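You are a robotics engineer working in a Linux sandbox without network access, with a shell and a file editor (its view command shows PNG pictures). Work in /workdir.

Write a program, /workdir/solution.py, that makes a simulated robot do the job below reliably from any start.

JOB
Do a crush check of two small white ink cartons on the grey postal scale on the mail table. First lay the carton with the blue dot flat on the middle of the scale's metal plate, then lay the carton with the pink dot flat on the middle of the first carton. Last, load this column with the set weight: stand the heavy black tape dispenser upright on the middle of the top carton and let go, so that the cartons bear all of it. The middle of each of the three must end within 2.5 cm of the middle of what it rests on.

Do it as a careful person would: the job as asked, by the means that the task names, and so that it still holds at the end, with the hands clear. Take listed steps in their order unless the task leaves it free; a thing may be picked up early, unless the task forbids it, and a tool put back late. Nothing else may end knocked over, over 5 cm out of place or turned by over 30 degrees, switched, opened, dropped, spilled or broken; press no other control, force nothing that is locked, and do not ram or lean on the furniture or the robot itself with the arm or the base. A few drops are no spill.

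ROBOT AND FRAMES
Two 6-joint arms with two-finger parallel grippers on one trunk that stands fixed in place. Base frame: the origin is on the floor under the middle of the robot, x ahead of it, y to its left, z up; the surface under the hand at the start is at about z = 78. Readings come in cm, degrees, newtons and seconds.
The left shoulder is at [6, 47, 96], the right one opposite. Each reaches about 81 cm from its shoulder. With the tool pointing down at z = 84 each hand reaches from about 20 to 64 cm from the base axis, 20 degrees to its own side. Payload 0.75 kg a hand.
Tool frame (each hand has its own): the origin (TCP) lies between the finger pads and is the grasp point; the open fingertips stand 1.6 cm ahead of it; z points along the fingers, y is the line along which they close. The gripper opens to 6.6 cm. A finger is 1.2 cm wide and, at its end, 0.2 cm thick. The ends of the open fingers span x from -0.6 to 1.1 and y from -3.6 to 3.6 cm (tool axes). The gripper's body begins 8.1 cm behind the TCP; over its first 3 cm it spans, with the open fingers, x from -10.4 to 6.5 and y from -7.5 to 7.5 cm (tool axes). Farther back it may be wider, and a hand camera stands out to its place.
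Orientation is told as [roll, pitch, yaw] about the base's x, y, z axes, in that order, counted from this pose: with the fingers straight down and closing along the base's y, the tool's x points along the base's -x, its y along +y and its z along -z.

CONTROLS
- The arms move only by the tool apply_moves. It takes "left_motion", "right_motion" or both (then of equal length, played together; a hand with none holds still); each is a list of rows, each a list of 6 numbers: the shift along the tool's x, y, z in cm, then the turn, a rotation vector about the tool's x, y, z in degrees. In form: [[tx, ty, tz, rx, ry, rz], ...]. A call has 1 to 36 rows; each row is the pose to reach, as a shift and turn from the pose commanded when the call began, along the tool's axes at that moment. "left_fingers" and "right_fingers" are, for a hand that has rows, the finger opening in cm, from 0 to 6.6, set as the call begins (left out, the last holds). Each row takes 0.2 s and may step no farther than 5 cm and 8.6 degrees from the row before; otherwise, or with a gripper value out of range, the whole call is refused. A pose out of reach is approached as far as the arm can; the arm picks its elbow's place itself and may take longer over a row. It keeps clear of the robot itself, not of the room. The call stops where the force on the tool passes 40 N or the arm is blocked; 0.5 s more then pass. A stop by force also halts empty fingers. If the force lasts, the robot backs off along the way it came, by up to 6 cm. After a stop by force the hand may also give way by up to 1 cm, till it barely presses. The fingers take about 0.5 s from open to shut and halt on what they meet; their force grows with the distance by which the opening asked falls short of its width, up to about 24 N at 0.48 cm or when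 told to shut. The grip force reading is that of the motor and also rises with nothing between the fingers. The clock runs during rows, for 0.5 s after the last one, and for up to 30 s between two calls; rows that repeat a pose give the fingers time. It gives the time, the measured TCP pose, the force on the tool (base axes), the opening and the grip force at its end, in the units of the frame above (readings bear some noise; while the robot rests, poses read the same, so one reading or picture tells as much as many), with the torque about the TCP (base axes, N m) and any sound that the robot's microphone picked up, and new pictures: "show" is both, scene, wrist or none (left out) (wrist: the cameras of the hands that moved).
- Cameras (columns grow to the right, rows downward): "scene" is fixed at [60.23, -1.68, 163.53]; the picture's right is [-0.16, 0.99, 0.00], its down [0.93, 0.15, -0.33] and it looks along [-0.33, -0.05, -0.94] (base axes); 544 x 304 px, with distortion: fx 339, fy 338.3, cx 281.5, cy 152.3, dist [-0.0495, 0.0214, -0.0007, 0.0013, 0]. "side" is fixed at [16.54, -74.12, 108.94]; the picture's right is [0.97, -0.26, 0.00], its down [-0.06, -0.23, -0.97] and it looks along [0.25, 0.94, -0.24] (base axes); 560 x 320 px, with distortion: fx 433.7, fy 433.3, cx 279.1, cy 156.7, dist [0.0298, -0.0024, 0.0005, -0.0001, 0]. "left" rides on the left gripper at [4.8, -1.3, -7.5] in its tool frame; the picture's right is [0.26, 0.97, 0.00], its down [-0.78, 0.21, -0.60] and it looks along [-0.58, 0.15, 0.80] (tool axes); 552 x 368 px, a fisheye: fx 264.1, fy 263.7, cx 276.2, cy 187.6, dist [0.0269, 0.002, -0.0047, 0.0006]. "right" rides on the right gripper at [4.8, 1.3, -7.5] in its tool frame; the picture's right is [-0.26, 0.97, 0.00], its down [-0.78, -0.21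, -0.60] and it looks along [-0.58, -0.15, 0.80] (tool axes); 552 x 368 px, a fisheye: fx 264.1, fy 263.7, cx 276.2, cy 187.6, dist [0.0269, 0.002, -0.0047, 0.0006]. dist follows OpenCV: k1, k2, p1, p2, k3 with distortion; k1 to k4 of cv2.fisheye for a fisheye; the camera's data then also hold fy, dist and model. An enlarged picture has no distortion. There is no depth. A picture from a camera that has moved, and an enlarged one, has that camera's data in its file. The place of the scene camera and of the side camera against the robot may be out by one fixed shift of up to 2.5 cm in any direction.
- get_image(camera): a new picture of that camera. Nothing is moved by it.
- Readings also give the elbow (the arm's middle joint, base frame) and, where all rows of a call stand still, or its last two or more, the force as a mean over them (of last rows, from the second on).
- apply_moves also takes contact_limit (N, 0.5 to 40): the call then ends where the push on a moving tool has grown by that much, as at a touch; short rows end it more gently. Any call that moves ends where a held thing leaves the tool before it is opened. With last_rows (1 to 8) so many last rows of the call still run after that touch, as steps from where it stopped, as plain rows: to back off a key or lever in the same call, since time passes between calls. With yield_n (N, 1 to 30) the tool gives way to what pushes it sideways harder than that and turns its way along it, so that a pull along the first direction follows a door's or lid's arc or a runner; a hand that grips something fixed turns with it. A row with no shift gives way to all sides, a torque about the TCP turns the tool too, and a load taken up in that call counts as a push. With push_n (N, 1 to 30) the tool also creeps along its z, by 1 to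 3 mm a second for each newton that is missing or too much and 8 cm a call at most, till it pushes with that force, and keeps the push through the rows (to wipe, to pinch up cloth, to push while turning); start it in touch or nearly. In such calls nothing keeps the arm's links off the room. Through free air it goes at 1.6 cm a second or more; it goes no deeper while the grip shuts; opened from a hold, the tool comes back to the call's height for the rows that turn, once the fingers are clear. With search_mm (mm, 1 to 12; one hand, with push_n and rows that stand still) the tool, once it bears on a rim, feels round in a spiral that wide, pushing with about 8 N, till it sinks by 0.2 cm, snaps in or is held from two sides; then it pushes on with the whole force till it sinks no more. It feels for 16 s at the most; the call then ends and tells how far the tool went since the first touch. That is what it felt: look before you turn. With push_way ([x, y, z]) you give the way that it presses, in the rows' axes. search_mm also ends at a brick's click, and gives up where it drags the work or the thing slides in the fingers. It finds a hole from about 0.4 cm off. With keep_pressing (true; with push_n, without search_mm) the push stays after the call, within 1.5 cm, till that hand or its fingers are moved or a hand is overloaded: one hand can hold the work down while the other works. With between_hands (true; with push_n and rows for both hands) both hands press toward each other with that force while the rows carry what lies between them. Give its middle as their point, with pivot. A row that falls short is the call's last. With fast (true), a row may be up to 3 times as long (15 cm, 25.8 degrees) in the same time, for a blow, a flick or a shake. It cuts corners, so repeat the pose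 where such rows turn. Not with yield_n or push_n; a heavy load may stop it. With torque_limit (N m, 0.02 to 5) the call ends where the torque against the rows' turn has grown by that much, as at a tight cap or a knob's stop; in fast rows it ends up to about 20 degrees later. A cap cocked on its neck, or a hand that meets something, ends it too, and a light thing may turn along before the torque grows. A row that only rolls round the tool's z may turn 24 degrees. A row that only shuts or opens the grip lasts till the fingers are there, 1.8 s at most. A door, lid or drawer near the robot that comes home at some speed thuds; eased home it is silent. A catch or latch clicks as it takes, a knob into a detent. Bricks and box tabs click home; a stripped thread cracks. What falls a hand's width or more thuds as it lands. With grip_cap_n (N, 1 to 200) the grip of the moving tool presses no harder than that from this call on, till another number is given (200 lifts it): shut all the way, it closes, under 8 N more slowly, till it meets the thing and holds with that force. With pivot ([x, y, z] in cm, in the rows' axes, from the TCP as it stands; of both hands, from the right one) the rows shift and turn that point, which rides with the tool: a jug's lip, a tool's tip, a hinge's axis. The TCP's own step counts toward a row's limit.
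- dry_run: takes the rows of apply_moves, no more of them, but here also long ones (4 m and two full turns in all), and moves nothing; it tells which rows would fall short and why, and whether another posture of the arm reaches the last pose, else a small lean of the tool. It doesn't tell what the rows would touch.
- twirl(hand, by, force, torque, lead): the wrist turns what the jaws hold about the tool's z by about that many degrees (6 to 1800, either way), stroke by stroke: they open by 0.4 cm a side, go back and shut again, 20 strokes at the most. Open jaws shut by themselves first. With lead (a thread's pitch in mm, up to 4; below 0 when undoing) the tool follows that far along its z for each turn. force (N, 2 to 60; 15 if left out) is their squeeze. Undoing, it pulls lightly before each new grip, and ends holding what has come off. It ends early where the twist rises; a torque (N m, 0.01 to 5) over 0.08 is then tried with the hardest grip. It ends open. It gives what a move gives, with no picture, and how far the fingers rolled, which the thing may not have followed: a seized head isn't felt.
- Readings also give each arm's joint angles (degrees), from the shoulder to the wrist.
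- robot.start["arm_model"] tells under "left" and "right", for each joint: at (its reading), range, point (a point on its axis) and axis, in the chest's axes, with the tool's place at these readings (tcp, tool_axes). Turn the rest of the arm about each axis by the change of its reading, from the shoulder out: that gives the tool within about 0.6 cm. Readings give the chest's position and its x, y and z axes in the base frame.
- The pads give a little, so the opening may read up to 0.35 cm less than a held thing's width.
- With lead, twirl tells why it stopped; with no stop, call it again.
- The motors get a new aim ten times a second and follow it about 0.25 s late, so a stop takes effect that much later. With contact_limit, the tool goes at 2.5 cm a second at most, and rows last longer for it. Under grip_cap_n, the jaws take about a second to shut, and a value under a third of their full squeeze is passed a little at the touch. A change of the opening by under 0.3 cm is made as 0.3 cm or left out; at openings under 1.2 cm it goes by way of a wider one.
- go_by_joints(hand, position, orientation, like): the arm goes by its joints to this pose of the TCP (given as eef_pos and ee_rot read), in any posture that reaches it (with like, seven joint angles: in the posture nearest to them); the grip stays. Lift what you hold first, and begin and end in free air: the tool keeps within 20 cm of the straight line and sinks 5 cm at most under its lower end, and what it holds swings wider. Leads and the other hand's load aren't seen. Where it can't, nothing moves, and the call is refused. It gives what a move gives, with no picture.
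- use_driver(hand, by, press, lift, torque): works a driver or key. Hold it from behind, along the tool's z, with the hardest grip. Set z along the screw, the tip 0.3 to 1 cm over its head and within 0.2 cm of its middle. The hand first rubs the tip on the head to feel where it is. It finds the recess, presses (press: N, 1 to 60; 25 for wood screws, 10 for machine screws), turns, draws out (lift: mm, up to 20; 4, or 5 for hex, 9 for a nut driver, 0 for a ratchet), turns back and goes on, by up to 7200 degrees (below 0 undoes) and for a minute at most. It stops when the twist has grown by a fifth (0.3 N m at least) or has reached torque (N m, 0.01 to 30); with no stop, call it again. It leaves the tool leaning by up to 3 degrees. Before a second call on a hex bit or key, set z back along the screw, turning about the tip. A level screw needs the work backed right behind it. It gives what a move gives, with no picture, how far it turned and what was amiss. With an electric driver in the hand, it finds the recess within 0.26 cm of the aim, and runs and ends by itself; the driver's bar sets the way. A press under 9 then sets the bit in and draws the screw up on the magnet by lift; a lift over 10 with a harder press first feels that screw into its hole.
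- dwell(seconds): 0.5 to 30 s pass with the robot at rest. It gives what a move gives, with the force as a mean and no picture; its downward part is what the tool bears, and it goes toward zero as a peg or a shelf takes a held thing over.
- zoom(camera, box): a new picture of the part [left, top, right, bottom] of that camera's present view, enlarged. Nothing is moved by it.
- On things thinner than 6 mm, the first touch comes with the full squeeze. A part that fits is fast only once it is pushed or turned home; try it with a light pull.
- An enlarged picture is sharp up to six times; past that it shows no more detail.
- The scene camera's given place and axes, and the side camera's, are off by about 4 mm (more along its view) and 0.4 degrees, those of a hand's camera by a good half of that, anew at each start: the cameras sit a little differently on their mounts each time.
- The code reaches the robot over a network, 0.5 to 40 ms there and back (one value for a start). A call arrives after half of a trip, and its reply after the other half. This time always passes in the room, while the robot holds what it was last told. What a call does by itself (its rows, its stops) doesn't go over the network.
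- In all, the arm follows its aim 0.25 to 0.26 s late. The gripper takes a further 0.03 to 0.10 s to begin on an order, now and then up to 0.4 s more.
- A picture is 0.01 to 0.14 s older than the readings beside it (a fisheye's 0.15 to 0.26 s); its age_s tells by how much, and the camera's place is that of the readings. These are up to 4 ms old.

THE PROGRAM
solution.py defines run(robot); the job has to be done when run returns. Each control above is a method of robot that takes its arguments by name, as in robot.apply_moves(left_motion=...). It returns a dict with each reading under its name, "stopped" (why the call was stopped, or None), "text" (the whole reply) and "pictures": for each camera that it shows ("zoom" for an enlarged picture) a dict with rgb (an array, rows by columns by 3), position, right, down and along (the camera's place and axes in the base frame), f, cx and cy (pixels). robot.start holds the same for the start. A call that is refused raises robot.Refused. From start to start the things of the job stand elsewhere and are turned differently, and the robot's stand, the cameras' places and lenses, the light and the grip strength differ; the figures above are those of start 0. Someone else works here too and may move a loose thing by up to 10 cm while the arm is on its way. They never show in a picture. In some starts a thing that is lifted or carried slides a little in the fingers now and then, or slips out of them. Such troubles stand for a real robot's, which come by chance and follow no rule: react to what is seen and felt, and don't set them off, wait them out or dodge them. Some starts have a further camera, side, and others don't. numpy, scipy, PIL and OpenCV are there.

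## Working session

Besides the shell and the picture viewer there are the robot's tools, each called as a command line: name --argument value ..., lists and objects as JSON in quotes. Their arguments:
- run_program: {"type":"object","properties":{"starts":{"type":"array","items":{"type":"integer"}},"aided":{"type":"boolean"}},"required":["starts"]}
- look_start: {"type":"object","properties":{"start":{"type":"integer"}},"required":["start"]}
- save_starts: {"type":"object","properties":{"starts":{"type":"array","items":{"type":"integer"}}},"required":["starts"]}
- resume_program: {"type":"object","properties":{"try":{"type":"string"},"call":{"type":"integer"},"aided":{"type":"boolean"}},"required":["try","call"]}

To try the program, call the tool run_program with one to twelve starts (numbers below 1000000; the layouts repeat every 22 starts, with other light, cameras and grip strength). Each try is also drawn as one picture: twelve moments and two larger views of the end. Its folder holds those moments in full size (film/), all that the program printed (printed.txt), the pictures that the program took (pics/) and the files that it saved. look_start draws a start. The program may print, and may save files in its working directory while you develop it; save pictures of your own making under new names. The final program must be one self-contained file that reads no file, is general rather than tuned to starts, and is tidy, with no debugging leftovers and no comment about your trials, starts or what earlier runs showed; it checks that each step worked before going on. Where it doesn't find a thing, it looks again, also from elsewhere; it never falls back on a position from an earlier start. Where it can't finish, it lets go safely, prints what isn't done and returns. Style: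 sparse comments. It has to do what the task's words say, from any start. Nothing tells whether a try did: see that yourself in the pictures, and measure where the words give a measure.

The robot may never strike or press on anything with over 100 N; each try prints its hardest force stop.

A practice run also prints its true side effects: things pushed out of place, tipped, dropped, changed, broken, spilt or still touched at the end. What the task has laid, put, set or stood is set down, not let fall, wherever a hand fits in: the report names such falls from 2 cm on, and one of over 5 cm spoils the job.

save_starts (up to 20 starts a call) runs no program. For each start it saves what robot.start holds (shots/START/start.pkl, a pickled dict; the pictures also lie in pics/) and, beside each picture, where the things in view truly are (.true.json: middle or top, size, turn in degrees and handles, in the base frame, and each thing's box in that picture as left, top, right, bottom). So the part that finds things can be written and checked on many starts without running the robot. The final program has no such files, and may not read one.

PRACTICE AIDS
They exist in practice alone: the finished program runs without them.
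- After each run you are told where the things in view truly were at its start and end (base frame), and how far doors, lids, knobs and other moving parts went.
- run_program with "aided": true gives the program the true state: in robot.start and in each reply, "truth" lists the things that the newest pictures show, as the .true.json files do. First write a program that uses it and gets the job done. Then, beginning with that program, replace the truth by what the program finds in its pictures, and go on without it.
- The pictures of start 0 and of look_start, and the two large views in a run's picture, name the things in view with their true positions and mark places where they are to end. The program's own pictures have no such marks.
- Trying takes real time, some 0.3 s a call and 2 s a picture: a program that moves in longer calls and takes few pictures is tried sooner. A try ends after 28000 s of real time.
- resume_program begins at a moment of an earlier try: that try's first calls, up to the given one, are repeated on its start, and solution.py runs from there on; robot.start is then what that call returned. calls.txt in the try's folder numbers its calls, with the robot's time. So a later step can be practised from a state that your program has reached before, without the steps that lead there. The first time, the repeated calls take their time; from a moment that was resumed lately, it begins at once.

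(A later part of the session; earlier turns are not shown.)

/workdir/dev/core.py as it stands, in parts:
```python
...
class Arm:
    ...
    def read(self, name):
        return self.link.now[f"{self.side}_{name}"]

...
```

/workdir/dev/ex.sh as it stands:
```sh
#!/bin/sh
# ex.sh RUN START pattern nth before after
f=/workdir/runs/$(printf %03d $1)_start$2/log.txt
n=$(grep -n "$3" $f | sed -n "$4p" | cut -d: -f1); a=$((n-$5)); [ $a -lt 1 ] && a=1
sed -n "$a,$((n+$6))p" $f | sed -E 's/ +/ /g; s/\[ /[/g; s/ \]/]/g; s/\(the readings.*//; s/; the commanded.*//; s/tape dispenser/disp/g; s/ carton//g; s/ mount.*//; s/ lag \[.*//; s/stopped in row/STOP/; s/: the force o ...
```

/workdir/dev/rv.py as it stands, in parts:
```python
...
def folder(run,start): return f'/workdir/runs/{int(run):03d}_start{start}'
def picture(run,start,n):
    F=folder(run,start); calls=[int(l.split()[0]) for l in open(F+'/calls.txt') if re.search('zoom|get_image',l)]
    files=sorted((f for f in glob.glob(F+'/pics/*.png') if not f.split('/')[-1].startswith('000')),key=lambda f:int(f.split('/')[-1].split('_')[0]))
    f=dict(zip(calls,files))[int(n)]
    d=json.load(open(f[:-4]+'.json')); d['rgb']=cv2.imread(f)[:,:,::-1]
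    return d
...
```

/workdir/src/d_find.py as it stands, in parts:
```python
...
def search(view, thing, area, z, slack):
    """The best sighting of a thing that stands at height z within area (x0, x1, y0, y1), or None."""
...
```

run_program --starts '[0,3,5,6,7,8]' --aided true

```text
start 0: the program ran to its end; ended at 282 s after 143 calls; force stops 0; side effects: none; picture: runs/024_start0/film.png
truly, at the start (base frame, cm): cyan ink box middle [38.6, -12.2, 79.2], turned 90.0 degrees; postal scale pan top [51.0, 12.0, 82.4], turned -90.0 degrees; magenta ink box middle [36.0, -4.0, 79.2], turned 90.0 degrees; tape dispenser middle [39.5, -29.1, 81.6], turned -180.0 degrees; postal scale unit switch middle [38.8, 5.0, 81.5], turned to -7.0 degrees (shut -7.0, open 7.0); postal scale tare button middle [38.8, 17.2, 81.3], slid to -0.0 (shut 0.0, open 0.2); disc duplicator check button middle [64.7, -22.3, 95.5], slid to -0.0 (shut 0.0, open 0.2); disc duplicator copy button middle [64.7, -19.0, 95.5], slid to -0.0 (shut 0.0, open 0.2); postal scale power button middle [38.8, 19.8, 81.3], slid to -0.0 (shut 0.0, open 0.2); disc duplicator power switch middle [69.0, -22.0, 98.5], turned to -7.0 degrees (shut -7.0, open 7.0); scale pan middle [51.0, 12.0, 82.1], slid to 0.05 (shut -0.1, open 0.7); postal scale middle [48.0, 12.0, 79.5], turned -90.0 degrees; blunt pencil middle [52.0, -35.2, 78.4], turned -93.0 degrees; blunt pencil middle [55.0, -35.2, 78.4], turned -84.0 degrees; duplicator master tray middle [70.7, -16.0, 87.3], slid to 0.0 (shut 0.0, open 14.5); disc duplicator middle [75.5, -16.0, 88.0], turned -90.0 degrees
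truly, at the end (base frame, cm): cyan ink box middle [51.3, 12.1, 83.4], turned -128.0 degrees; postal scale pan top [51.0, 12.0, 82.2], turned -90.0 degrees; magenta ink box middle [51.5, 11.8, 85.8], turned 51.0 degrees; tape dispenser middle [51.6, 11.8, 90.6], turned 144.0 degrees; coaster with transfer middle [40.0, -61.0, 78.2], turned -85.0 degrees; postal scale power button middle [38.8, 19.8, 81.3], slid to -0.0 (shut 0.0, open 0.2); postal scale tare button middle [38.8, 17.2, 81.3], slid to -0.0 (shut 0.0, open 0.2); blunt pencil middle [52.0, -35.2, 78.4], turned -93.0 degrees; coaster heat press power switch middle [55.5, -54.0, 80.1], turned to -7.0 degrees (shut -7.0, open 7.0); coaster with transfer middle [40.0, -72.0, 78.2], turned -80.0 degrees; blunt pencil middle [55.0, -35.2, 78.4], turned -84.0 degrees
truly, parts that move: postal scale unit switch turns from -7 (shut) to 7 (open) degrees: -7 at the start, -7 to -7 on the way, -7 at the end; postal scale tare button slides from 0 (shut) to 2 (open) mm: -0 at the start, -0 to -0 on the way, -0 at the end; disc duplicator check button slides from 0 (shut) to 2 (open) mm: -0 at the start, -0 to -0 on the way, -0 at the end; disc duplicator copy button slides from 0 (shut) to 2 (open) mm: -0 at the start, -0 to -0 on the way, -0 at the end; postal scale power button slides from 0 (shut) to 2 (open) mm: -0 at the start, -0 to -0 on the way, -0 at the end; disc duplicator power switch turns from -7 (shut) to 7 (open) degrees: -7 at the start, -7 to -7 on the way, -7 at the end; scale pan slides from -1 (shut) to 7 (open) mm: 0.5 at the start, 0.5 to 2.8 on the way, 2.3 at the end; duplicator master tray slides from 0 (shut) to 145 (open) mm: 0 at the start, 0 to 0 on the way, 0 at the end
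relay: blue carton, right hand
stack: blue carton, left hand
stack: pink carton, left hand
relay: tape dispenser, right hand
stack: tape dispenser, left hand
done

start 3: the program ran to its end; ended at 244 s after 136 calls; force stops 3, the hardest at 40 N; side effects: none; picture: runs/024_start3/film.png
truly, at the start (base frame, cm): cyan ink box middle [37.6, -2.0, 79.2], turned 90.0 degrees; postal scale pan top [56.0, 17.0, 82.4], turned -90.0 degrees; magenta ink box middle [54.4, 2.1, 79.2], turned 90.0 degrees; tape dispenser middle [50.8, -12.9, 81.6], turned -180.0 degrees; postal scale unit switch middle [43.8, 10.0, 81.5], turned to -7.0 degrees (shut -7.0, open 7.0); postal scale tare button middle [43.8, 22.2, 81.3], slid to -0.0 (shut 0.0, open 0.2); postal scale power button middle [43.8, 24.8, 81.3], slid to -0.0 (shut 0.0, open 0.2); postal scale middle [53.0, 17.0, 79.5], turned -90.0 degrees; scale pan middle [56.0, 17.0, 82.1], slid to 0.05 (shut -0.1, open 0.7); disc duplicator copy button middle [69.7, -14.0, 95.5], slid to -0.0 (shut 0.0, open 0.2); disc duplicator check button middle [69.7, -17.3, 95.5], slid to -0.0 (shut 0.0, open 0.2)
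truly, at the end (base frame, cm): cyan ink box middle [56.7, 17.4, 83.4], turned 62.0 degrees; postal scale pan top [56.0, 17.0, 82.2], turned -90.0 degrees; magenta ink box middle [56.5, 17.6, 85.8], turned 62.0 degrees; tape dispenser middle [56.7, 17.8, 90.6], turned 152.0 degrees; coaster with transfer middle [45.0, -56.0, 78.2], turned -85.0 degrees; postal scale power button middle [43.8, 24.8, 81.3], slid to -0.0 (shut 0.0, open 0.2); postal scale tare button middle [43.8, 22.2, 81.3], slid to -0.0 (shut 0.0, open 0.2); coaster with transfer middle [45.0, -67.0, 78.2], turned -80.0 degrees; coaster heat press power switch middle [60.5, -49.0, 80.1], turned to -7.0 degrees (shut -7.0, open 7.0); blunt pencil middle [57.0, -30.2, 78.4], turned -93.0 degrees
truly, parts that move: postal scale unit switch turns from -7 (shut) to 7 (open) degrees: -7 at the start, -7 to -7 on the way, -7 at the end; postal scale tare button slides from 0 (shut) to 2 (open) mm: -0 at the start, -0 to -0 on the way, -0 at the end; postal scale power button slides from 0 (shut) to 2 (open) mm: -0 at the start, -0 to -0 on the way, -0 at the end; scale pan slides from -1 (shut) to 7 (open) mm: 0.5 at the start, 0.5 to 3.2 on the way, 2.3 at the end; disc duplicator copy button slides from 0 (shut) to 2 (open) mm: -0 at the start, -0 to -0 on the way, -0 at the end; disc duplicator check button slides from 0 (shut) to 2 (open) mm: -0 at the start, -0 to -0 on the way, -0 at the end; coaster heat press power switch turns from -7 (shut) to 7 (open) degrees: -7 at the start, -7 to -7 on the way, -7 at the end; label printer print button slides from 0 (shut) to 2 (open) mm: -0 at the start, -0 to -0 on the way, -0 at the end
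stack: blue carton, left hand
pull: pink carton, left hand
stack: pink carton, left hand
the left arm was stopped
the left arm was stopped
the left arm was stopped
relay: tape dispenser, right hand
stack: tape dispenser, left hand
done

start 5: the program ran to its end; ended at 303 s after 170 calls; force stops 15, the hardest at 40 N; side effects: desk tape is still touched; picture: runs/024_start5/film.png
truly, at the start (base frame, cm): cyan ink box middle [36.8, -3.2, 79.2], turned 90.0 degrees; postal scale pan top [51.0, 12.0, 82.4], turned -90.0 degrees; magenta ink box middle [55.4, -4.9, 79.2], turned 90.0 degrees; tape dispenser middle [43.2, -19.1, 81.6], turned -180.0 degrees; postal scale tare button middle [38.8, 17.2, 81.3], slid to -0.0 (shut 0.0, open 0.2); postal scale power button middle [38.8, 19.8, 81.3], slid to -0.0 (shut 0.0, open 0.2); postal scale unit switch middle [38.8, 5.0, 81.5], turned to -7.0 degrees (shut -7.0, open 7.0); scale pan middle [51.0, 12.0, 82.1], slid to 0.05 (shut -0.1, open 0.7); postal scale middle [48.0, 12.0, 79.5], turned -90.0 degrees; disc duplicator copy button middle [64.7, -19.0, 95.5], slid to -0.0 (shut 0.0, open 0.2); disc duplicator check button middle [64.7, -22.3, 95.5], slid to -0.0 (shut 0.0, open 0.2); disc duplicator power switch middle [69.0, -22.0, 98.5], turned to -7.0 degrees (shut -7.0, open 7.0); blunt pencil middle [52.0, -35.2, 78.4], turned -93.0 degrees; blunt pencil middle [55.0, -35.2, 78.4], turned -84.0 degrees; duplicator master tray middle [70.7, -16.0, 87.3], slid to 0.0 (shut 0.0, open 14.5); mail table far left drawer middle [48.3, -7.3, 65.6], slid to 0.0 (shut 0.0, open 35.2)
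truly, at the end (base frame, cm): cyan ink box middle [50.7, 12.9, 83.5], turned 54.0 degrees; postal scale pan top [51.0, 12.0, 82.3], turned -90.0 degrees; magenta ink box middle [51.0, 13.0, 85.9], turned 54.0 degrees; tape dispenser middle [29.1, 1.9, 83.5], turned 149.0 degrees; postal scale unit switch middle [38.8, 5.0, 81.5], turned to -7.0 degrees (shut -7.0, open 7.0); postal scale tare button middle [38.8, 17.2, 81.3], slid to -0.0 (shut 0.0, open 0.2); postal scale middle [48.0, 12.0, 79.5], turned -90.0 degrees; postal scale power button middle [38.8, 19.8, 81.3], slid to -0.0 (shut 0.0, open 0.2); scale pan middle [51.0, 12.0, 82.0], slid to 0.07 (shut -0.1, open 0.7); mail table far left drawer middle [48.3, -7.3, 65.6], slid to 0.0 (shut 0.0, open 35.2); coaster with transfer middle [40.0, -61.0, 78.2], turned -85.0 degrees; blunt pencil middle [52.0, -35.2, 78.4], turned -93.0 degrees; disc duplicator copy button middle [64.7, -19.0, 95.5], slid to -0.0 (shut 0.0, open 0.2); coaster heat press power switch middle [55.5, -54.0, 80.1], turned to -7.0 degrees (shut -7.0, open 7.0); coaster with transfer middle [40.0, -72.0, 78.2], turned -80.0 degrees; blunt pencil middle [55.0, -35.2, 78.4], turned -84.0 degrees
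truly, parts that move: postal scale tare button slides from 0 (shut) to 2 (open) mm: -0 at the start, -0 to -0 on the way, -0 at the end; postal scale power button slides from 0 (shut) to 2 (open) mm: -0 at the start, -0 to -0 on the way, -0 at the end; postal scale unit switch turns from -7 (shut) to 7 (open) degrees: -7 at the start, -7 to -7 on the way, -7 at the end; scale pan slides from -1 (shut) to 7 (open) mm: 0.5 at the start, 0.5 to 4.3 on the way, 0.7 at the end; disc duplicator copy button slides from 0 (shut) to 2 (open) mm: -0 at the start, -0 to -0 on the way, -0 at the end; disc duplicator check button slides from 0 (shut) to 2 (open) mm: -0 at the start, -0 to -0 on the way, -0 at the end; disc duplicator power switch turns from -7 (shut) to 7 (open) degrees: -7 at the start, -7 to -7 on the way, -7 at the end; duplicator master tray slides from 0 (shut) to 145 (open) mm: 0 at the start, 0 to 0 on the way, 0 at the end
stack: blue carton, left hand
the blue carton has shifted
stack: blue carton, left hand
the left arm fell short
the left arm fell short
relay: pink carton, right hand
stack: pink carton, left hand
relay: tape dispenser, right hand
stack: tape dispenser, left hand
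the left arm was stopped
the left arm was stopped
the left arm was stopped
the left arm was stopped
the left arm was stopped
the left arm was stopped
the left arm was stopped
the left arm was stopped
the left arm was stopped
the left arm was stopped
the left arm was stopped
the left arm was stopped
the left arm was stopped
the left arm was stopped
the left arm was stopped
not done: the tape dispenser is not in place

start 6: the program ran to its end; ended at 817 s after 494 calls; force stops 0; side effects: none; picture: runs/024_start6/film.png
truly, at the start (base frame, cm): cyan ink box middle [38.0, -10.5, 79.2], turned 90.0 degrees; postal scale pan top [51.0, 12.0, 82.4], turned -90.0 degrees; magenta ink box middle [43.0, -3.2, 79.2], turned 90.0 degrees; tape dispenser middle [36.4, -21.7, 81.6], turned -180.0 degrees; postal scale unit switch middle [38.8, 5.0, 81.5], turned to -7.0 degrees (shut -7.0, open 7.0); postal scale tare button middle [38.8, 17.2, 81.3], slid to -0.0 (shut 0.0, open 0.2); postal scale power button middle [38.8, 19.8, 81.3], slid to -0.0 (shut 0.0, open 0.2); disc duplicator check button middle [64.7, -22.3, 95.5], slid to -0.0 (shut 0.0, open 0.2); disc duplicator copy button middle [64.7, -19.0, 95.5], slid to -0.0 (shut 0.0, open 0.2); blunt pencil middle [52.0, -35.2, 78.4], turned -93.0 degrees; blunt pencil middle [55.0, -35.2, 78.4], turned -84.0 degrees; disc duplicator power switch middle [69.0, -22.0, 98.5], turned to -7.0 degrees (shut -7.0, open 7.0); scale pan middle [51.0, 12.0, 82.1], slid to 0.05 (shut -0.1, open 0.7); postal scale middle [48.0, 12.0, 79.5], turned -90.0 degrees; duplicator master tray middle [70.7, -16.0, 87.3], slid to 0.0 (shut 0.0, open 14.5); coaster heat press power switch middle [55.5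, -54.0, 80.1], turned to -7.0 degrees (shut -7.0, open 7.0)
truly, at the end (base frame, cm): cyan ink box middle [51.5, 12.8, 83.5], turned 54.0 degrees; postal scale pan top [51.0, 12.0, 82.3], turned -90.0 degrees; magenta ink box middle [35.8, -7.7, 79.2], turned 45.0 degrees; tape dispenser middle [36.4, -21.7, 81.6], turned -180.0 degrees; coaster with transfer middle [40.0, -61.0, 78.2], turned -85.0 degrees; postal scale power button middle [38.8, 19.8, 81.3], slid to -0.0 (shut 0.0, open 0.2); postal scale tare button middle [38.8, 17.2, 81.3], slid to -0.0 (shut 0.0, open 0.2); blunt pencil middle [52.0, -35.2, 78.4], turned -93.0 degrees; coaster heat press power switch middle [55.5, -54.0, 80.1], turned to -7.0 degrees (shut -7.0, open 7.0); coaster with transfer middle [40.0, -72.0, 78.2], turned -80.0 degrees; blunt pencil middle [55.0, -35.2, 78.4], turned -84.0 degrees
truly, parts that move: postal scale unit switch turns from -7 (shut) to 7 (open) degrees: -7 at the start, -7 to -7 on the way, -7 at the end; postal scale tare button slides from 0 (shut) to 2 (open) mm: -0 at the start, -0 to -0 on the way, -0 at the end; postal scale power button slides from 0 (shut) to 2 (open) mm: -0 at the start, -0 to -0 on the way, -0 at the end; disc duplicator check button slides from 0 (shut) to 2 (open) mm: -0 at the start, -0 to -0 on the way, -0 at the end; disc duplicator copy button slides from 0 (shut) to 2 (open) mm: -0 at the start, -0 to -0 on the way, -0 at the end; disc duplicator power switch turns from -7 (shut) to 7 (open) degrees: -7 at the start, -7 to -7 on the way, -7 at the end; scale pan slides from -1 (shut) to 7 (open) mm: 0.5 at the start, 0.5 to 1.7 on the way, 0.6 at the end; duplicator master tray slides from 0 (shut) to 145 (open) mm: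 0 at the start, 0 to 0 on the way, 0 at the end
relay: blue carton, right hand
stack: blue carton, left hand
stack: pink carton, left hand
the blue carton is not to be seen on the scale
stack: pink carton, left hand
the pink carton has shifted
the pink carton is not where it was
stack: pink carton, left hand
the blue carton is not to be seen on the scale
stack: pink carton, left hand
the scale is not where it was
stack: pink carton, left hand
the scale is not where it was
stack: pink carton, left hand
the scale is not where it was
stack: pink carton, left hand
the scale is not where it was
stack: pink carton, left hand
the scale is not where it was
stack: pink carton, left hand
the scale is not where it was
stack: pink carton, left hand
the scale is not where it was
stack: pink carton, left hand
the scale is not where it was
stack: pink carton, left hand
the scale is not where it was
stack: pink carton, left hand
the scale is not where it was
stack: pink carton, left hand
the scale is not where it was
not done: the blue carton is not in place, the pink carton is not in place, the tape dispenser is not in place

start 7: the program ran to its end; ended at 859 s after 512 calls; force stops 0; side effects: none; picture: runs/024_start7/film.png
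truly, at the start (base frame, cm): cyan ink box middle [34.2, -5.3, 79.2], turned 90.0 degrees; postal scale pan top [51.0, 17.0, 82.4], turned -90.0 degrees; magenta ink box middle [47.7, -1.8, 79.2], turned 90.0 degrees; tape dispenser middle [40.2, -12.6, 81.6], turned -180.0 degrees; postal scale unit switch middle [38.8, 10.0, 81.5], turned to -7.0 degrees (shut -7.0, open 7.0); postal scale tare button middle [38.8, 22.2, 81.3], slid to -0.0 (shut 0.0, open 0.2); postal scale power button middle [38.8, 24.8, 81.3], slid to -0.0 (shut 0.0, open 0.2); blunt pencil middle [52.0, -30.2, 78.4], turned -93.0 degrees; disc duplicator check button middle [64.7, -17.3, 95.5], slid to -0.0 (shut 0.0, open 0.2); scale pan middle [51.0, 17.0, 82.1], slid to 0.05 (shut -0.1, open 0.7); disc duplicator copy button middle [64.7, -14.0, 95.5], slid to -0.0 (shut 0.0, open 0.2); postal scale middle [48.0, 17.0, 79.5], turned -90.0 degrees; blunt pencil middle [55.0, -30.2, 78.4], turned -84.0 degrees; disc duplicator power switch middle [69.0, -17.0, 98.5], turned to -7.0 degrees (shut -7.0, open 7.0); duplicator master tray middle [70.7, -11.0, 87.3], slid to 0.0 (shut 0.0, open 14.5); mail table far left drawer middle [48.3, -2.3, 65.6], slid to 0.0 (shut 0.0, open 35.2)
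truly, at the end (base frame, cm): cyan ink box middle [50.9, 17.0, 83.5], turned 56.0 degrees; postal scale pan top [51.0, 17.0, 82.3], turned -90.0 degrees; magenta ink box middle [39.7, -1.0, 79.2], turned 73.0 degrees; tape dispenser middle [40.2, -12.6, 81.6], turned -180.0 degrees; coaster with transfer middle [40.0, -56.0, 78.2], turned -85.0 degrees; postal scale power button middle [38.8, 24.8, 81.3], slid to -0.0 (shut 0.0, open 0.2); postal scale tare button middle [38.8, 22.2, 81.3], slid to -0.0 (shut 0.0, open 0.2); coaster with transfer middle [40.0, -67.0, 78.2], turned -80.0 degrees; coaster heat press power switch middle [55.5, -49.0, 80.1], turned to -7.0 degrees (shut -7.0, open 7.0); blunt pencil middle [52.0, -30.2, 78.4], turned -93.0 degrees; blunt pencil middle [55.0, -30.2, 78.4], turned -84.0 degrees; postal scale middle [48.0, 17.0, 79.5], turned -90.0 degrees; postal scale unit switch middle [38.8, 10.0, 81.5], turned to -7.0 degrees (shut -7.0, open 7.0); scale pan middle [51.0, 17.0, 82.0], slid to 0.06 (shut -0.1, open 0.7)
truly, parts that move: postal scale unit switch turns from -7 (shut) to 7 (open) degrees: -7 at the start, -7 to -7 on the way, -7 at the end; postal scale tare button slides from 0 (shut) to 2 (open) mm: -0 at the start, -0 to -0 on the way, -0 at the end; postal scale power button slides from 0 (shut) to 2 (open) mm: -0 at the start, -0 to -0 on the way, -0 at the end; disc duplicator check button slides from 0 (shut) to 2 (open) mm: -0 at the start, -0 to -0 on the way, -0 at the end; scale pan slides from -1 (shut) to 7 (open) mm: 0.5 at the start, 0.5 to 2.7 on the way, 0.6 at the end; disc duplicator copy button slides from 0 (shut) to 2 (open) mm: -0 at the start, -0 to -0 on the way, -0 at the end; disc duplicator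 power switch turns from -7 (shut) to 7 (open) degrees: -7 at the start, -7 to -7 on the way, -7 at the end; duplicator master tray slides from 0 (shut) to 145 (open) mm: 0 at the start, 0 to 0 on the way, 0 at the end
stack: blue carton, left hand
the blue carton has slid in the fingers
stack: blue carton, left hand
stack: pink carton, left hand
the blue carton is not to be seen on the scale
stack: pink carton, left hand
the blue carton is not to be seen on the scale
stack: pink carton, left hand
the blue carton is not to be seen on the scale
stack: pink carton, left hand
the blue carton is not to be seen on the scale
stack: pink carton, left hand
the blue carton is not to be seen on the scale
stack: pink carton, left hand
the blue carton is not to be seen on the scale
stack: pink carton, left hand
the blue carton is not to be seen on the scale
stack: pink carton, left hand
the blue carton is not to be seen on the scale
stack: pink carton, left hand
the blue carton is not to be seen on the scale
stack: pink carton, left hand
the blue carton is not to be seen on the scale
stack: pink carton, left hand
the blue carton is not to be seen on the scale
stack: pink carton, left hand
the blue carton is not to be seen on the scale
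stack: pink carton, left hand
the blue carton is not to be seen on the scale
stack: pink carton, left hand
the blue carton is not to be seen on the scale
not done: the blue carton is not in place, the pink carton is not in place, the tape dispenser is not in place

start 8: the program ran to its end; ended at 324 s after 173 calls; force stops 0; side effects: none; picture: runs/024_start8/film.png
truly, at the start (base frame, cm): cyan ink box middle [44.8, -7.6, 79.2], turned 90.0 degrees; postal scale pan top [51.0, 12.0, 82.4], turned -90.0 degrees; magenta ink box middle [55.6, -20.2, 79.2], turned 90.0 degrees; tape dispenser middle [41.9, -17.9, 81.6], turned -180.0 degrees; postal scale unit switch middle [38.8, 5.0, 81.5], turned to -7.0 degrees (shut -7.0, open 7.0); postal scale tare button middle [38.8, 17.2, 81.3], slid to -0.0 (shut 0.0, open 0.2); postal scale power button middle [38.8, 19.8, 81.3], slid to -0.0 (shut 0.0, open 0.2); scale pan middle [51.0, 12.0, 82.1], slid to 0.05 (shut -0.1, open 0.7); postal scale middle [48.0, 12.0, 79.5], turned -90.0 degrees; disc duplicator check button middle [64.7, -22.3, 95.5], slid to -0.0 (shut 0.0, open 0.2); disc duplicator copy button middle [64.7, -19.0, 95.5], slid to -0.0 (shut 0.0, open 0.2); blunt pencil middle [52.0, -35.2, 78.4], turned -93.0 degrees; blunt pencil middle [55.0, -35.2, 78.4], turned -84.0 degrees; disc duplicator power switch middle [69.0, -22.0, 98.5], turned to -7.0 degrees (shut -7.0, open 7.0); duplicator master tray middle [70.7, -16.0, 87.3], slid to 0.0 (shut 0.0, open 14.5); mail table far left drawer middle [48.3, -7.3, 65.6], slid to 0.0 (shut 0.0, open 35.2)
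truly, at the end (base frame, cm): cyan ink box middle [52.1, 12.7, 83.4], turned 51.0 degrees; postal scale pan top [51.4, 12.4, 82.2], turned -91.0 degrees; magenta ink box middle [52.8, 13.0, 85.8], turned 51.0 degrees; tape dispenser middle [53.2, 13.4, 90.6], turned 142.0 degrees; coaster with transfer middle [40.0, -61.0, 78.2], turned -85.0 degrees; postal scale power button middle [39.3, 20.3, 81.3], slid to -0.0 (shut 0.0, open 0.2); postal scale tare button middle [39.2, 17.7, 81.3], slid to -0.0 (shut 0.0, open 0.2); blunt pencil middle [52.0, -35.2, 78.4], turned -93.0 degrees; coaster heat press power switch middle [55.5, -54.0, 80.1], turned to -7.0 degrees (shut -7.0, open 7.0); coaster with transfer middle [40.0, -72.0, 78.2], turned -80.0 degrees; blunt pencil middle [55.0, -35.2, 78.4], turned -84.0 degrees
truly, parts that move: postal scale unit switch turns from -7 (shut) to 7 (open) degrees: -7 at the start, -7 to -7 on the way, -7 at the end; postal scale tare button slides from 0 (shut) to 2 (open) mm: -0 at the start, -0 to -0 on the way, -0 at the end; postal scale power button slides from 0 (shut) to 2 (open) mm: -0 at the start, -0 to -0 on the way, -0 at the end; scale pan slides from -1 (shut) to 7 (open) mm: 0.5 at the start, 0.5 to 3.3 on the way, 2.3 at the end; disc duplicator check button slides from 0 (shut) to 2 (open) mm: -0 at the start, -0 to -0 on the way, -0 at the end; disc duplicator copy button slides from 0 (shut) to 2 (open) mm: -0 at the start, -0 to -0 on the way, -0 at the end; disc duplicator power switch turns from -7 (shut) to 7 (open) degrees: -7 at the start, -7 to -7 on the way, -7 at the end; duplicator master tray slides from 0 (shut) to 145 (open) mm: 0 at the start, 0 to 0 on the way, 0 at the end
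relay: blue carton, right hand
stack: blue carton, left hand
relay: pink carton, right hand
stack: pink carton, left hand
relay: tape dispenser, right hand
the tape dispenser is not where it was
stack: tape dispenser, left hand
done
```

```bash
cd /workdir; sh dev/ex.sh 24 7 "not to be seen" 1 5 0 | tail -4; sh dev/ex.sh 24 6 "not to be seen" 1 5 0| tail -4;  sh dev/ex.sh 24 6 "scale is not" 1 3 0; grep -h -B1 -A3 FIND_PLATE runs/024_start[67]/log.txt | grep "search scale" | head -5 | sed -E 's/ +/ /g'; cat > /tmp/v1.py <<'E'
import sys; sys.path.insert(0,'/workdir/dev')
from rv import *
ims=[]
for start in (6,7):
    L=open(folder(24,start)+'/log.txt').read()
    n=int(re.search(r"#(\d+) zoom[^#]*not to be seen",L)[1])
    im=picture(24,start,n)['rgb'][:,:,::-1]; print(im.shape); ims.append(cv2.resize(im,(440,440)))
cv2.imwrite('/tmp/a.png',np.hstack(ims))
E
python3 /tmp/v1.py
```

```text
 fit scale: (51.1,17.0,78.3 y0 t0.0) m0.00 r0.82 s0.20 TRUE(51.0,17.0,78.0 y0 t0)@66
 fit scale: (51.5,17.3,77.5 y0 t0.0) m0.00 r0.87 s0.21 TRUE(51.0,17.0,78.0 y0 t0)@66
 search blue z82.3: None TRUE(50.9,17.0,82.3 y-34 t0)@66
PRINT the blue is not to be seen on the scale
 fit scale: (51.2,12.1,77.5 y-0 t0.0) m0.00 r1.00 s0.12 TRUE(51.0,12.0,78.0 y0 t0)@73
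 fit scale: (51.3,12.2,77.3 y-0 t0.1) m0.00 r1.00 s0.12 TRUE(51.0,12.0,78.0 y0 t0)@73
 search blue z82.1: None TRUE(51.5,12.8,82.3 y-36 t0)@73
PRINT the blue is not to be seen on the scale
 fit scale: (50.7,12.2,77.3 y-0 t0.0) m0.00 r0.00 s0.00 TRUE(51.0,12.0,78.0 y0 t0)@145
 fit scale: (51.2,11.7,77.3 y-0 t0.0) m0.00 r0.00 s0.00 TRUE(51.0,12.0,78.0 y0 t0)@145
 fit scale: (51.2,12.2,76.8 y-0 t0.0) m0.00 r0.00 s0.00 TRUE(51.0,12.0,78.0 y0 t0)@145
PRINT the scale is not where it was
 search scale z78.0: (52.0,12.5,77.8 y-3 t3.9) m0.86 r0.95 s0.85 TRUE(51.0,12.0,78.0 y0 t0)@9
 search scale z78.0: (51.3,12.2,77.4 y-0 t0.1) m1.00 r0.98 s1.00 TRUE(51.0,12.0,78.0 y0 t0)@162
 search scale z78.0: (51.2,12.2,77.1 y-0 t1.1) m0.86 r0.93 s0.88 TRUE(51.0,12.0,78.0 y0 t0)@164
 search scale z78.0: (51.2,11.8,77.4 y-0 t0.1) m1.00 r0.99 s1.00 TRUE(51.0,12.0,78.0 y0 t0)@195
 search scale z78.0: (51.2,12.1,77.3 y-0 t0.9) m0.86 r0.96 s0.88 TRUE(51.0,12.0,78.0 y0 t0)@197
(307, 544, 3)
(307, 544, 3)
```

View /tmp/a.png

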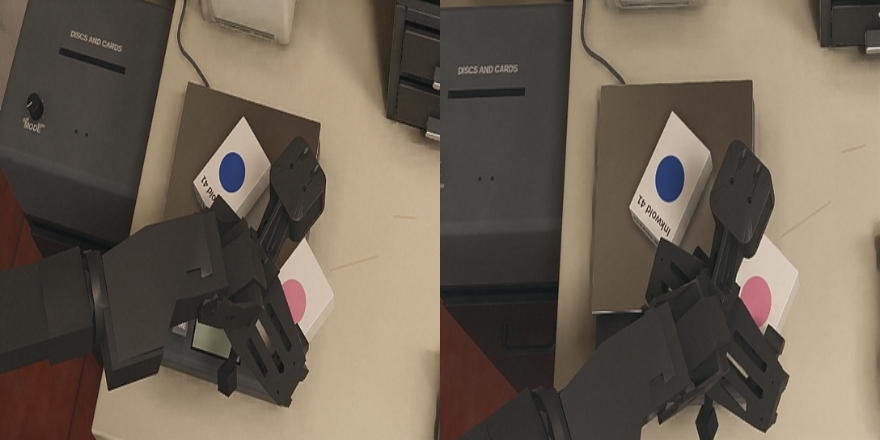

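```bash
cd /workdir; ls; wc -l src/*.py; cat solution.py; cat dev/build.sh; cat dev/wrap.py; cat dev/ex.sh
```

```text
dev
pics
runs
shots
solution.py
src
start0
  119 src/a_geom.py
   96 src/b_view.py
  254 src/c_things.py
  146 src/d_find.py
  304 src/e_arm.py
  235 src/f_plan.py
  462 src/g_job.py
 1616 total
import sys; sys.path.insert(0,'/workdir/dev'); from wrap import run
cd /workdir/src; cat [a-z]_*.py > ../dev/core.py
"""dev wrapper: logs what the core does, next to the truth where there is any"""
import sys,time,pickle,traceback,builtins
import numpy as np, core
from core import *
from util import tpose
np.set_printoptions(precision=2,suppress=True,linewidth=200)
TN={'blue carton':'cyan ink box','pink carton':'magenta ink box','tape dispenser':'tape dispenser','scale':'postal scale pan'}
LOG=[None]; ST={'n':0,'truth':{}, 'depth':0,'t':0}
def log(*a): print(*a,file=LOG[0],flush=True)
def ps(T): return 'None' if T is None else f"({T[0,3]:.1f},{T[1,3]:.1f},{T[2,3]:.1f} y{yaw_of(T):.0f} t{tilt_of(T):.1f})"
def tr(name):
    t=ST['truth'].get(TN.get(name))
    if not t: return ''
    T=tpose(t); return f" TRUE({T[0,3]:.1f},{T[1,3]:.1f},{T[2,3]:.1f} y{yaw_of(T):.0f} t{t.get('tilt',0)})@{t['_n']}"
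def hook(owner,name,after=None,before=None):
    f=getattr(owner,name)
    def g(*a,**k):
        if before: before(*a,**k)
        r=f(*a,**k)
        if after: after(r,*a,**k)
        return r
    setattr(owner,name,g)
def called(r,link,name,**k):
    ST['n']+=1; ST['t']=link.now['time']
    for t in r.get('truth',[]) or []: t['_n']=ST['n']; ST['truth'][t['name']]=t
    side='left' if 'left_motion' in k or k.get('hand')=='left' or k.get('camera')=='left' else 'right'
    if name in('zoom','get_image'): log(f"  #{ST['n']} {name} {k}"); return
    n=link.now
    log(f"  #{ST['n']} {n['time']:.1f}s {side[0]} {len(k.get(side+'_motion',[]))}r {np.array(n[side+'_eef_pos'])} F{np.array(n[side+'_ft_force'])} o{n[side+'_opening']:.2f} d{REACH-[a for a in JOB[0].arms if a.side==side][0].spare(tool_pose(n[side+'_eef_pos'],n[side+'_ee_rot'])):.0f}",r['stopped'] or '', *[l for l in r['text'].split('\n') if 'sound' in l.lower() or 'hear' in l.lower() or 'as far' in l])
def searching(*a,**k): ST['depth']+=1
def searched(r,view,thing,area,z,*a,**k):
    ST['depth']-=1
    log(f"    search {thing.name} z{z:.1f}:",'None' if r is None else f"{ps(r.pose)} m{r.mark:.2f} r{r.rim:.2f} s{r.shown:.2f}",tr(thing.name))
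def fitted(r,view,thing,*a,**k):
    if ST['depth']==0 and getattr(thing,'name','') in TN: log(f"    fit {thing.name}: {ps(r.pose)} m{r.mark:.2f} r{r.rim:.2f} s{r.shown:.2f}",tr(thing.name))
def bestfitted(r,view,thing,*a,**k):
    ST['depth']-=1
    if ST['depth']==0: log(f"    best {thing.name}:",'None' if r is None else f"{ps(r.pose)} m{r.mark:.2f} r{r.rim:.2f} t{r.tint:.1f} s{r.shown:.2f}",tr(thing.name))
def planned(m,job,*a):
    T=m.grip; tip=apply(T,TIP)
    log(f"plan {m.kind} {m.thing.name} {m.arm.side} x{tip[0]:.1f} z{tip[2]:.1f} p{np.degrees(np.arccos(-T[2,2])):.0f} h{yaw_of(T@TOOL_DOWN):.0f} c{m.cost:.1f} from {ps(m.thing.pose)} to {ps(m.goal)}")
VIEWS=[]
def looked(v,arm,*a):
    VIEWS.append(dict(n=ST['n'],side=arm.side,tool=arm.tool,axes=v.axes,position=v.position,opening=arm.read('opening'),load=arm.load and arm.load.name,held=arm.held,truth=dict(ST['truth']),poses={t.name:t.pose for t in JOB[0].room.things}))
JOB=[None]
def install():
    hook(Link,'call',called); hook(core,'search',searched,searching); hook(core,'fit',fitted); hook(core,'best_fit',bestfitted,searching); hook(Job,'plan',planned); hook(Arm,'look',looked)
    hook(Job,'__init__',lambda r,job,*a: JOB.__setitem__(0,job))
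    hook(Arm,'straighten',lambda r,arm,*a: log('    error',arm.side,arm.error[3:],'->',ps(r),'mount',arm.mount[:3,3],f'{arm.mount_quality:.2f}'))
    hook(Job,'measure_load',lambda r,arm,*a: log('    load',r,'moved',(arm.held-ST['held'])[:3,3],turn_of(arm.held@inv(ST['held']))),lambda arm,*a: ST.__setitem__('held',arm.held)); Job.measure_load=staticmethod(Job.measure_load)
    hook(Arm,'touch_down',lambda r,arm,target,*a: log('    touch',r,f'{arm.tool[2,3]-target[2,3]:.2f}','miss',arm.miss(target),'lag',arm.lag.round(1).tolist()))
    hook(Arm,'fingers',None,lambda arm,o,**k: log('  fingers',o))
    for n in ('survey','find_plate','approach','line_up','take','set_down','pull','recover','check_support','lift','put_aside','lower_and_let_go','finish'):
        hook(Job,n,None,lambda *a,n=n,**k: log(n.upper()))
    core.print=lambda *a: (log('PRINT',*a),builtins.print(*a))
def run(robot):
    LOG[0]=open('log.txt','w'); ST.update(n=0,truth={},depth=0); VIEWS.clear()
    if not getattr(core,'_hooked',0): install(); core._hooked=1
    for t in robot.start.get('truth',[]) or []: t['_n']=0; ST['truth'][t['name']]=t
    t0=time.time()
    try: core.run(robot)
    except Exception: traceback.print_exc(limit=-3); log(traceback.format_exc())
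    pickle.dump(VIEWS,open('views.pkl','wb'))
    log(f"real {time.time()-t0:.0f}s"); LOG[0].close()
#!/bin/sh
# ex.sh RUN START pattern nth before after
f=/workdir/runs/$(printf %03d $1)_start$2/log.txt
n=$(grep -n "$3" $f | sed -n "$4p" | cut -d: -f1); a=$((n-$5)); [ $a -lt 1 ] && a=1
sed -n "$a,$((n+$6))p" $f | sed -E 's/ +/ /g; s/\[ /[/g; s/ \]/]/g; s/\(the readings.*//; s/; the commanded.*//; s/tape dispenser/disp/g; s/ carton//g; s/ mount.*//; s/ lag \[.*//; s/stopped in row/STOP/; s/: the force on.*/ F/; s/\{.camera.: //; s/, .box.*//' | cut -c1-140
```

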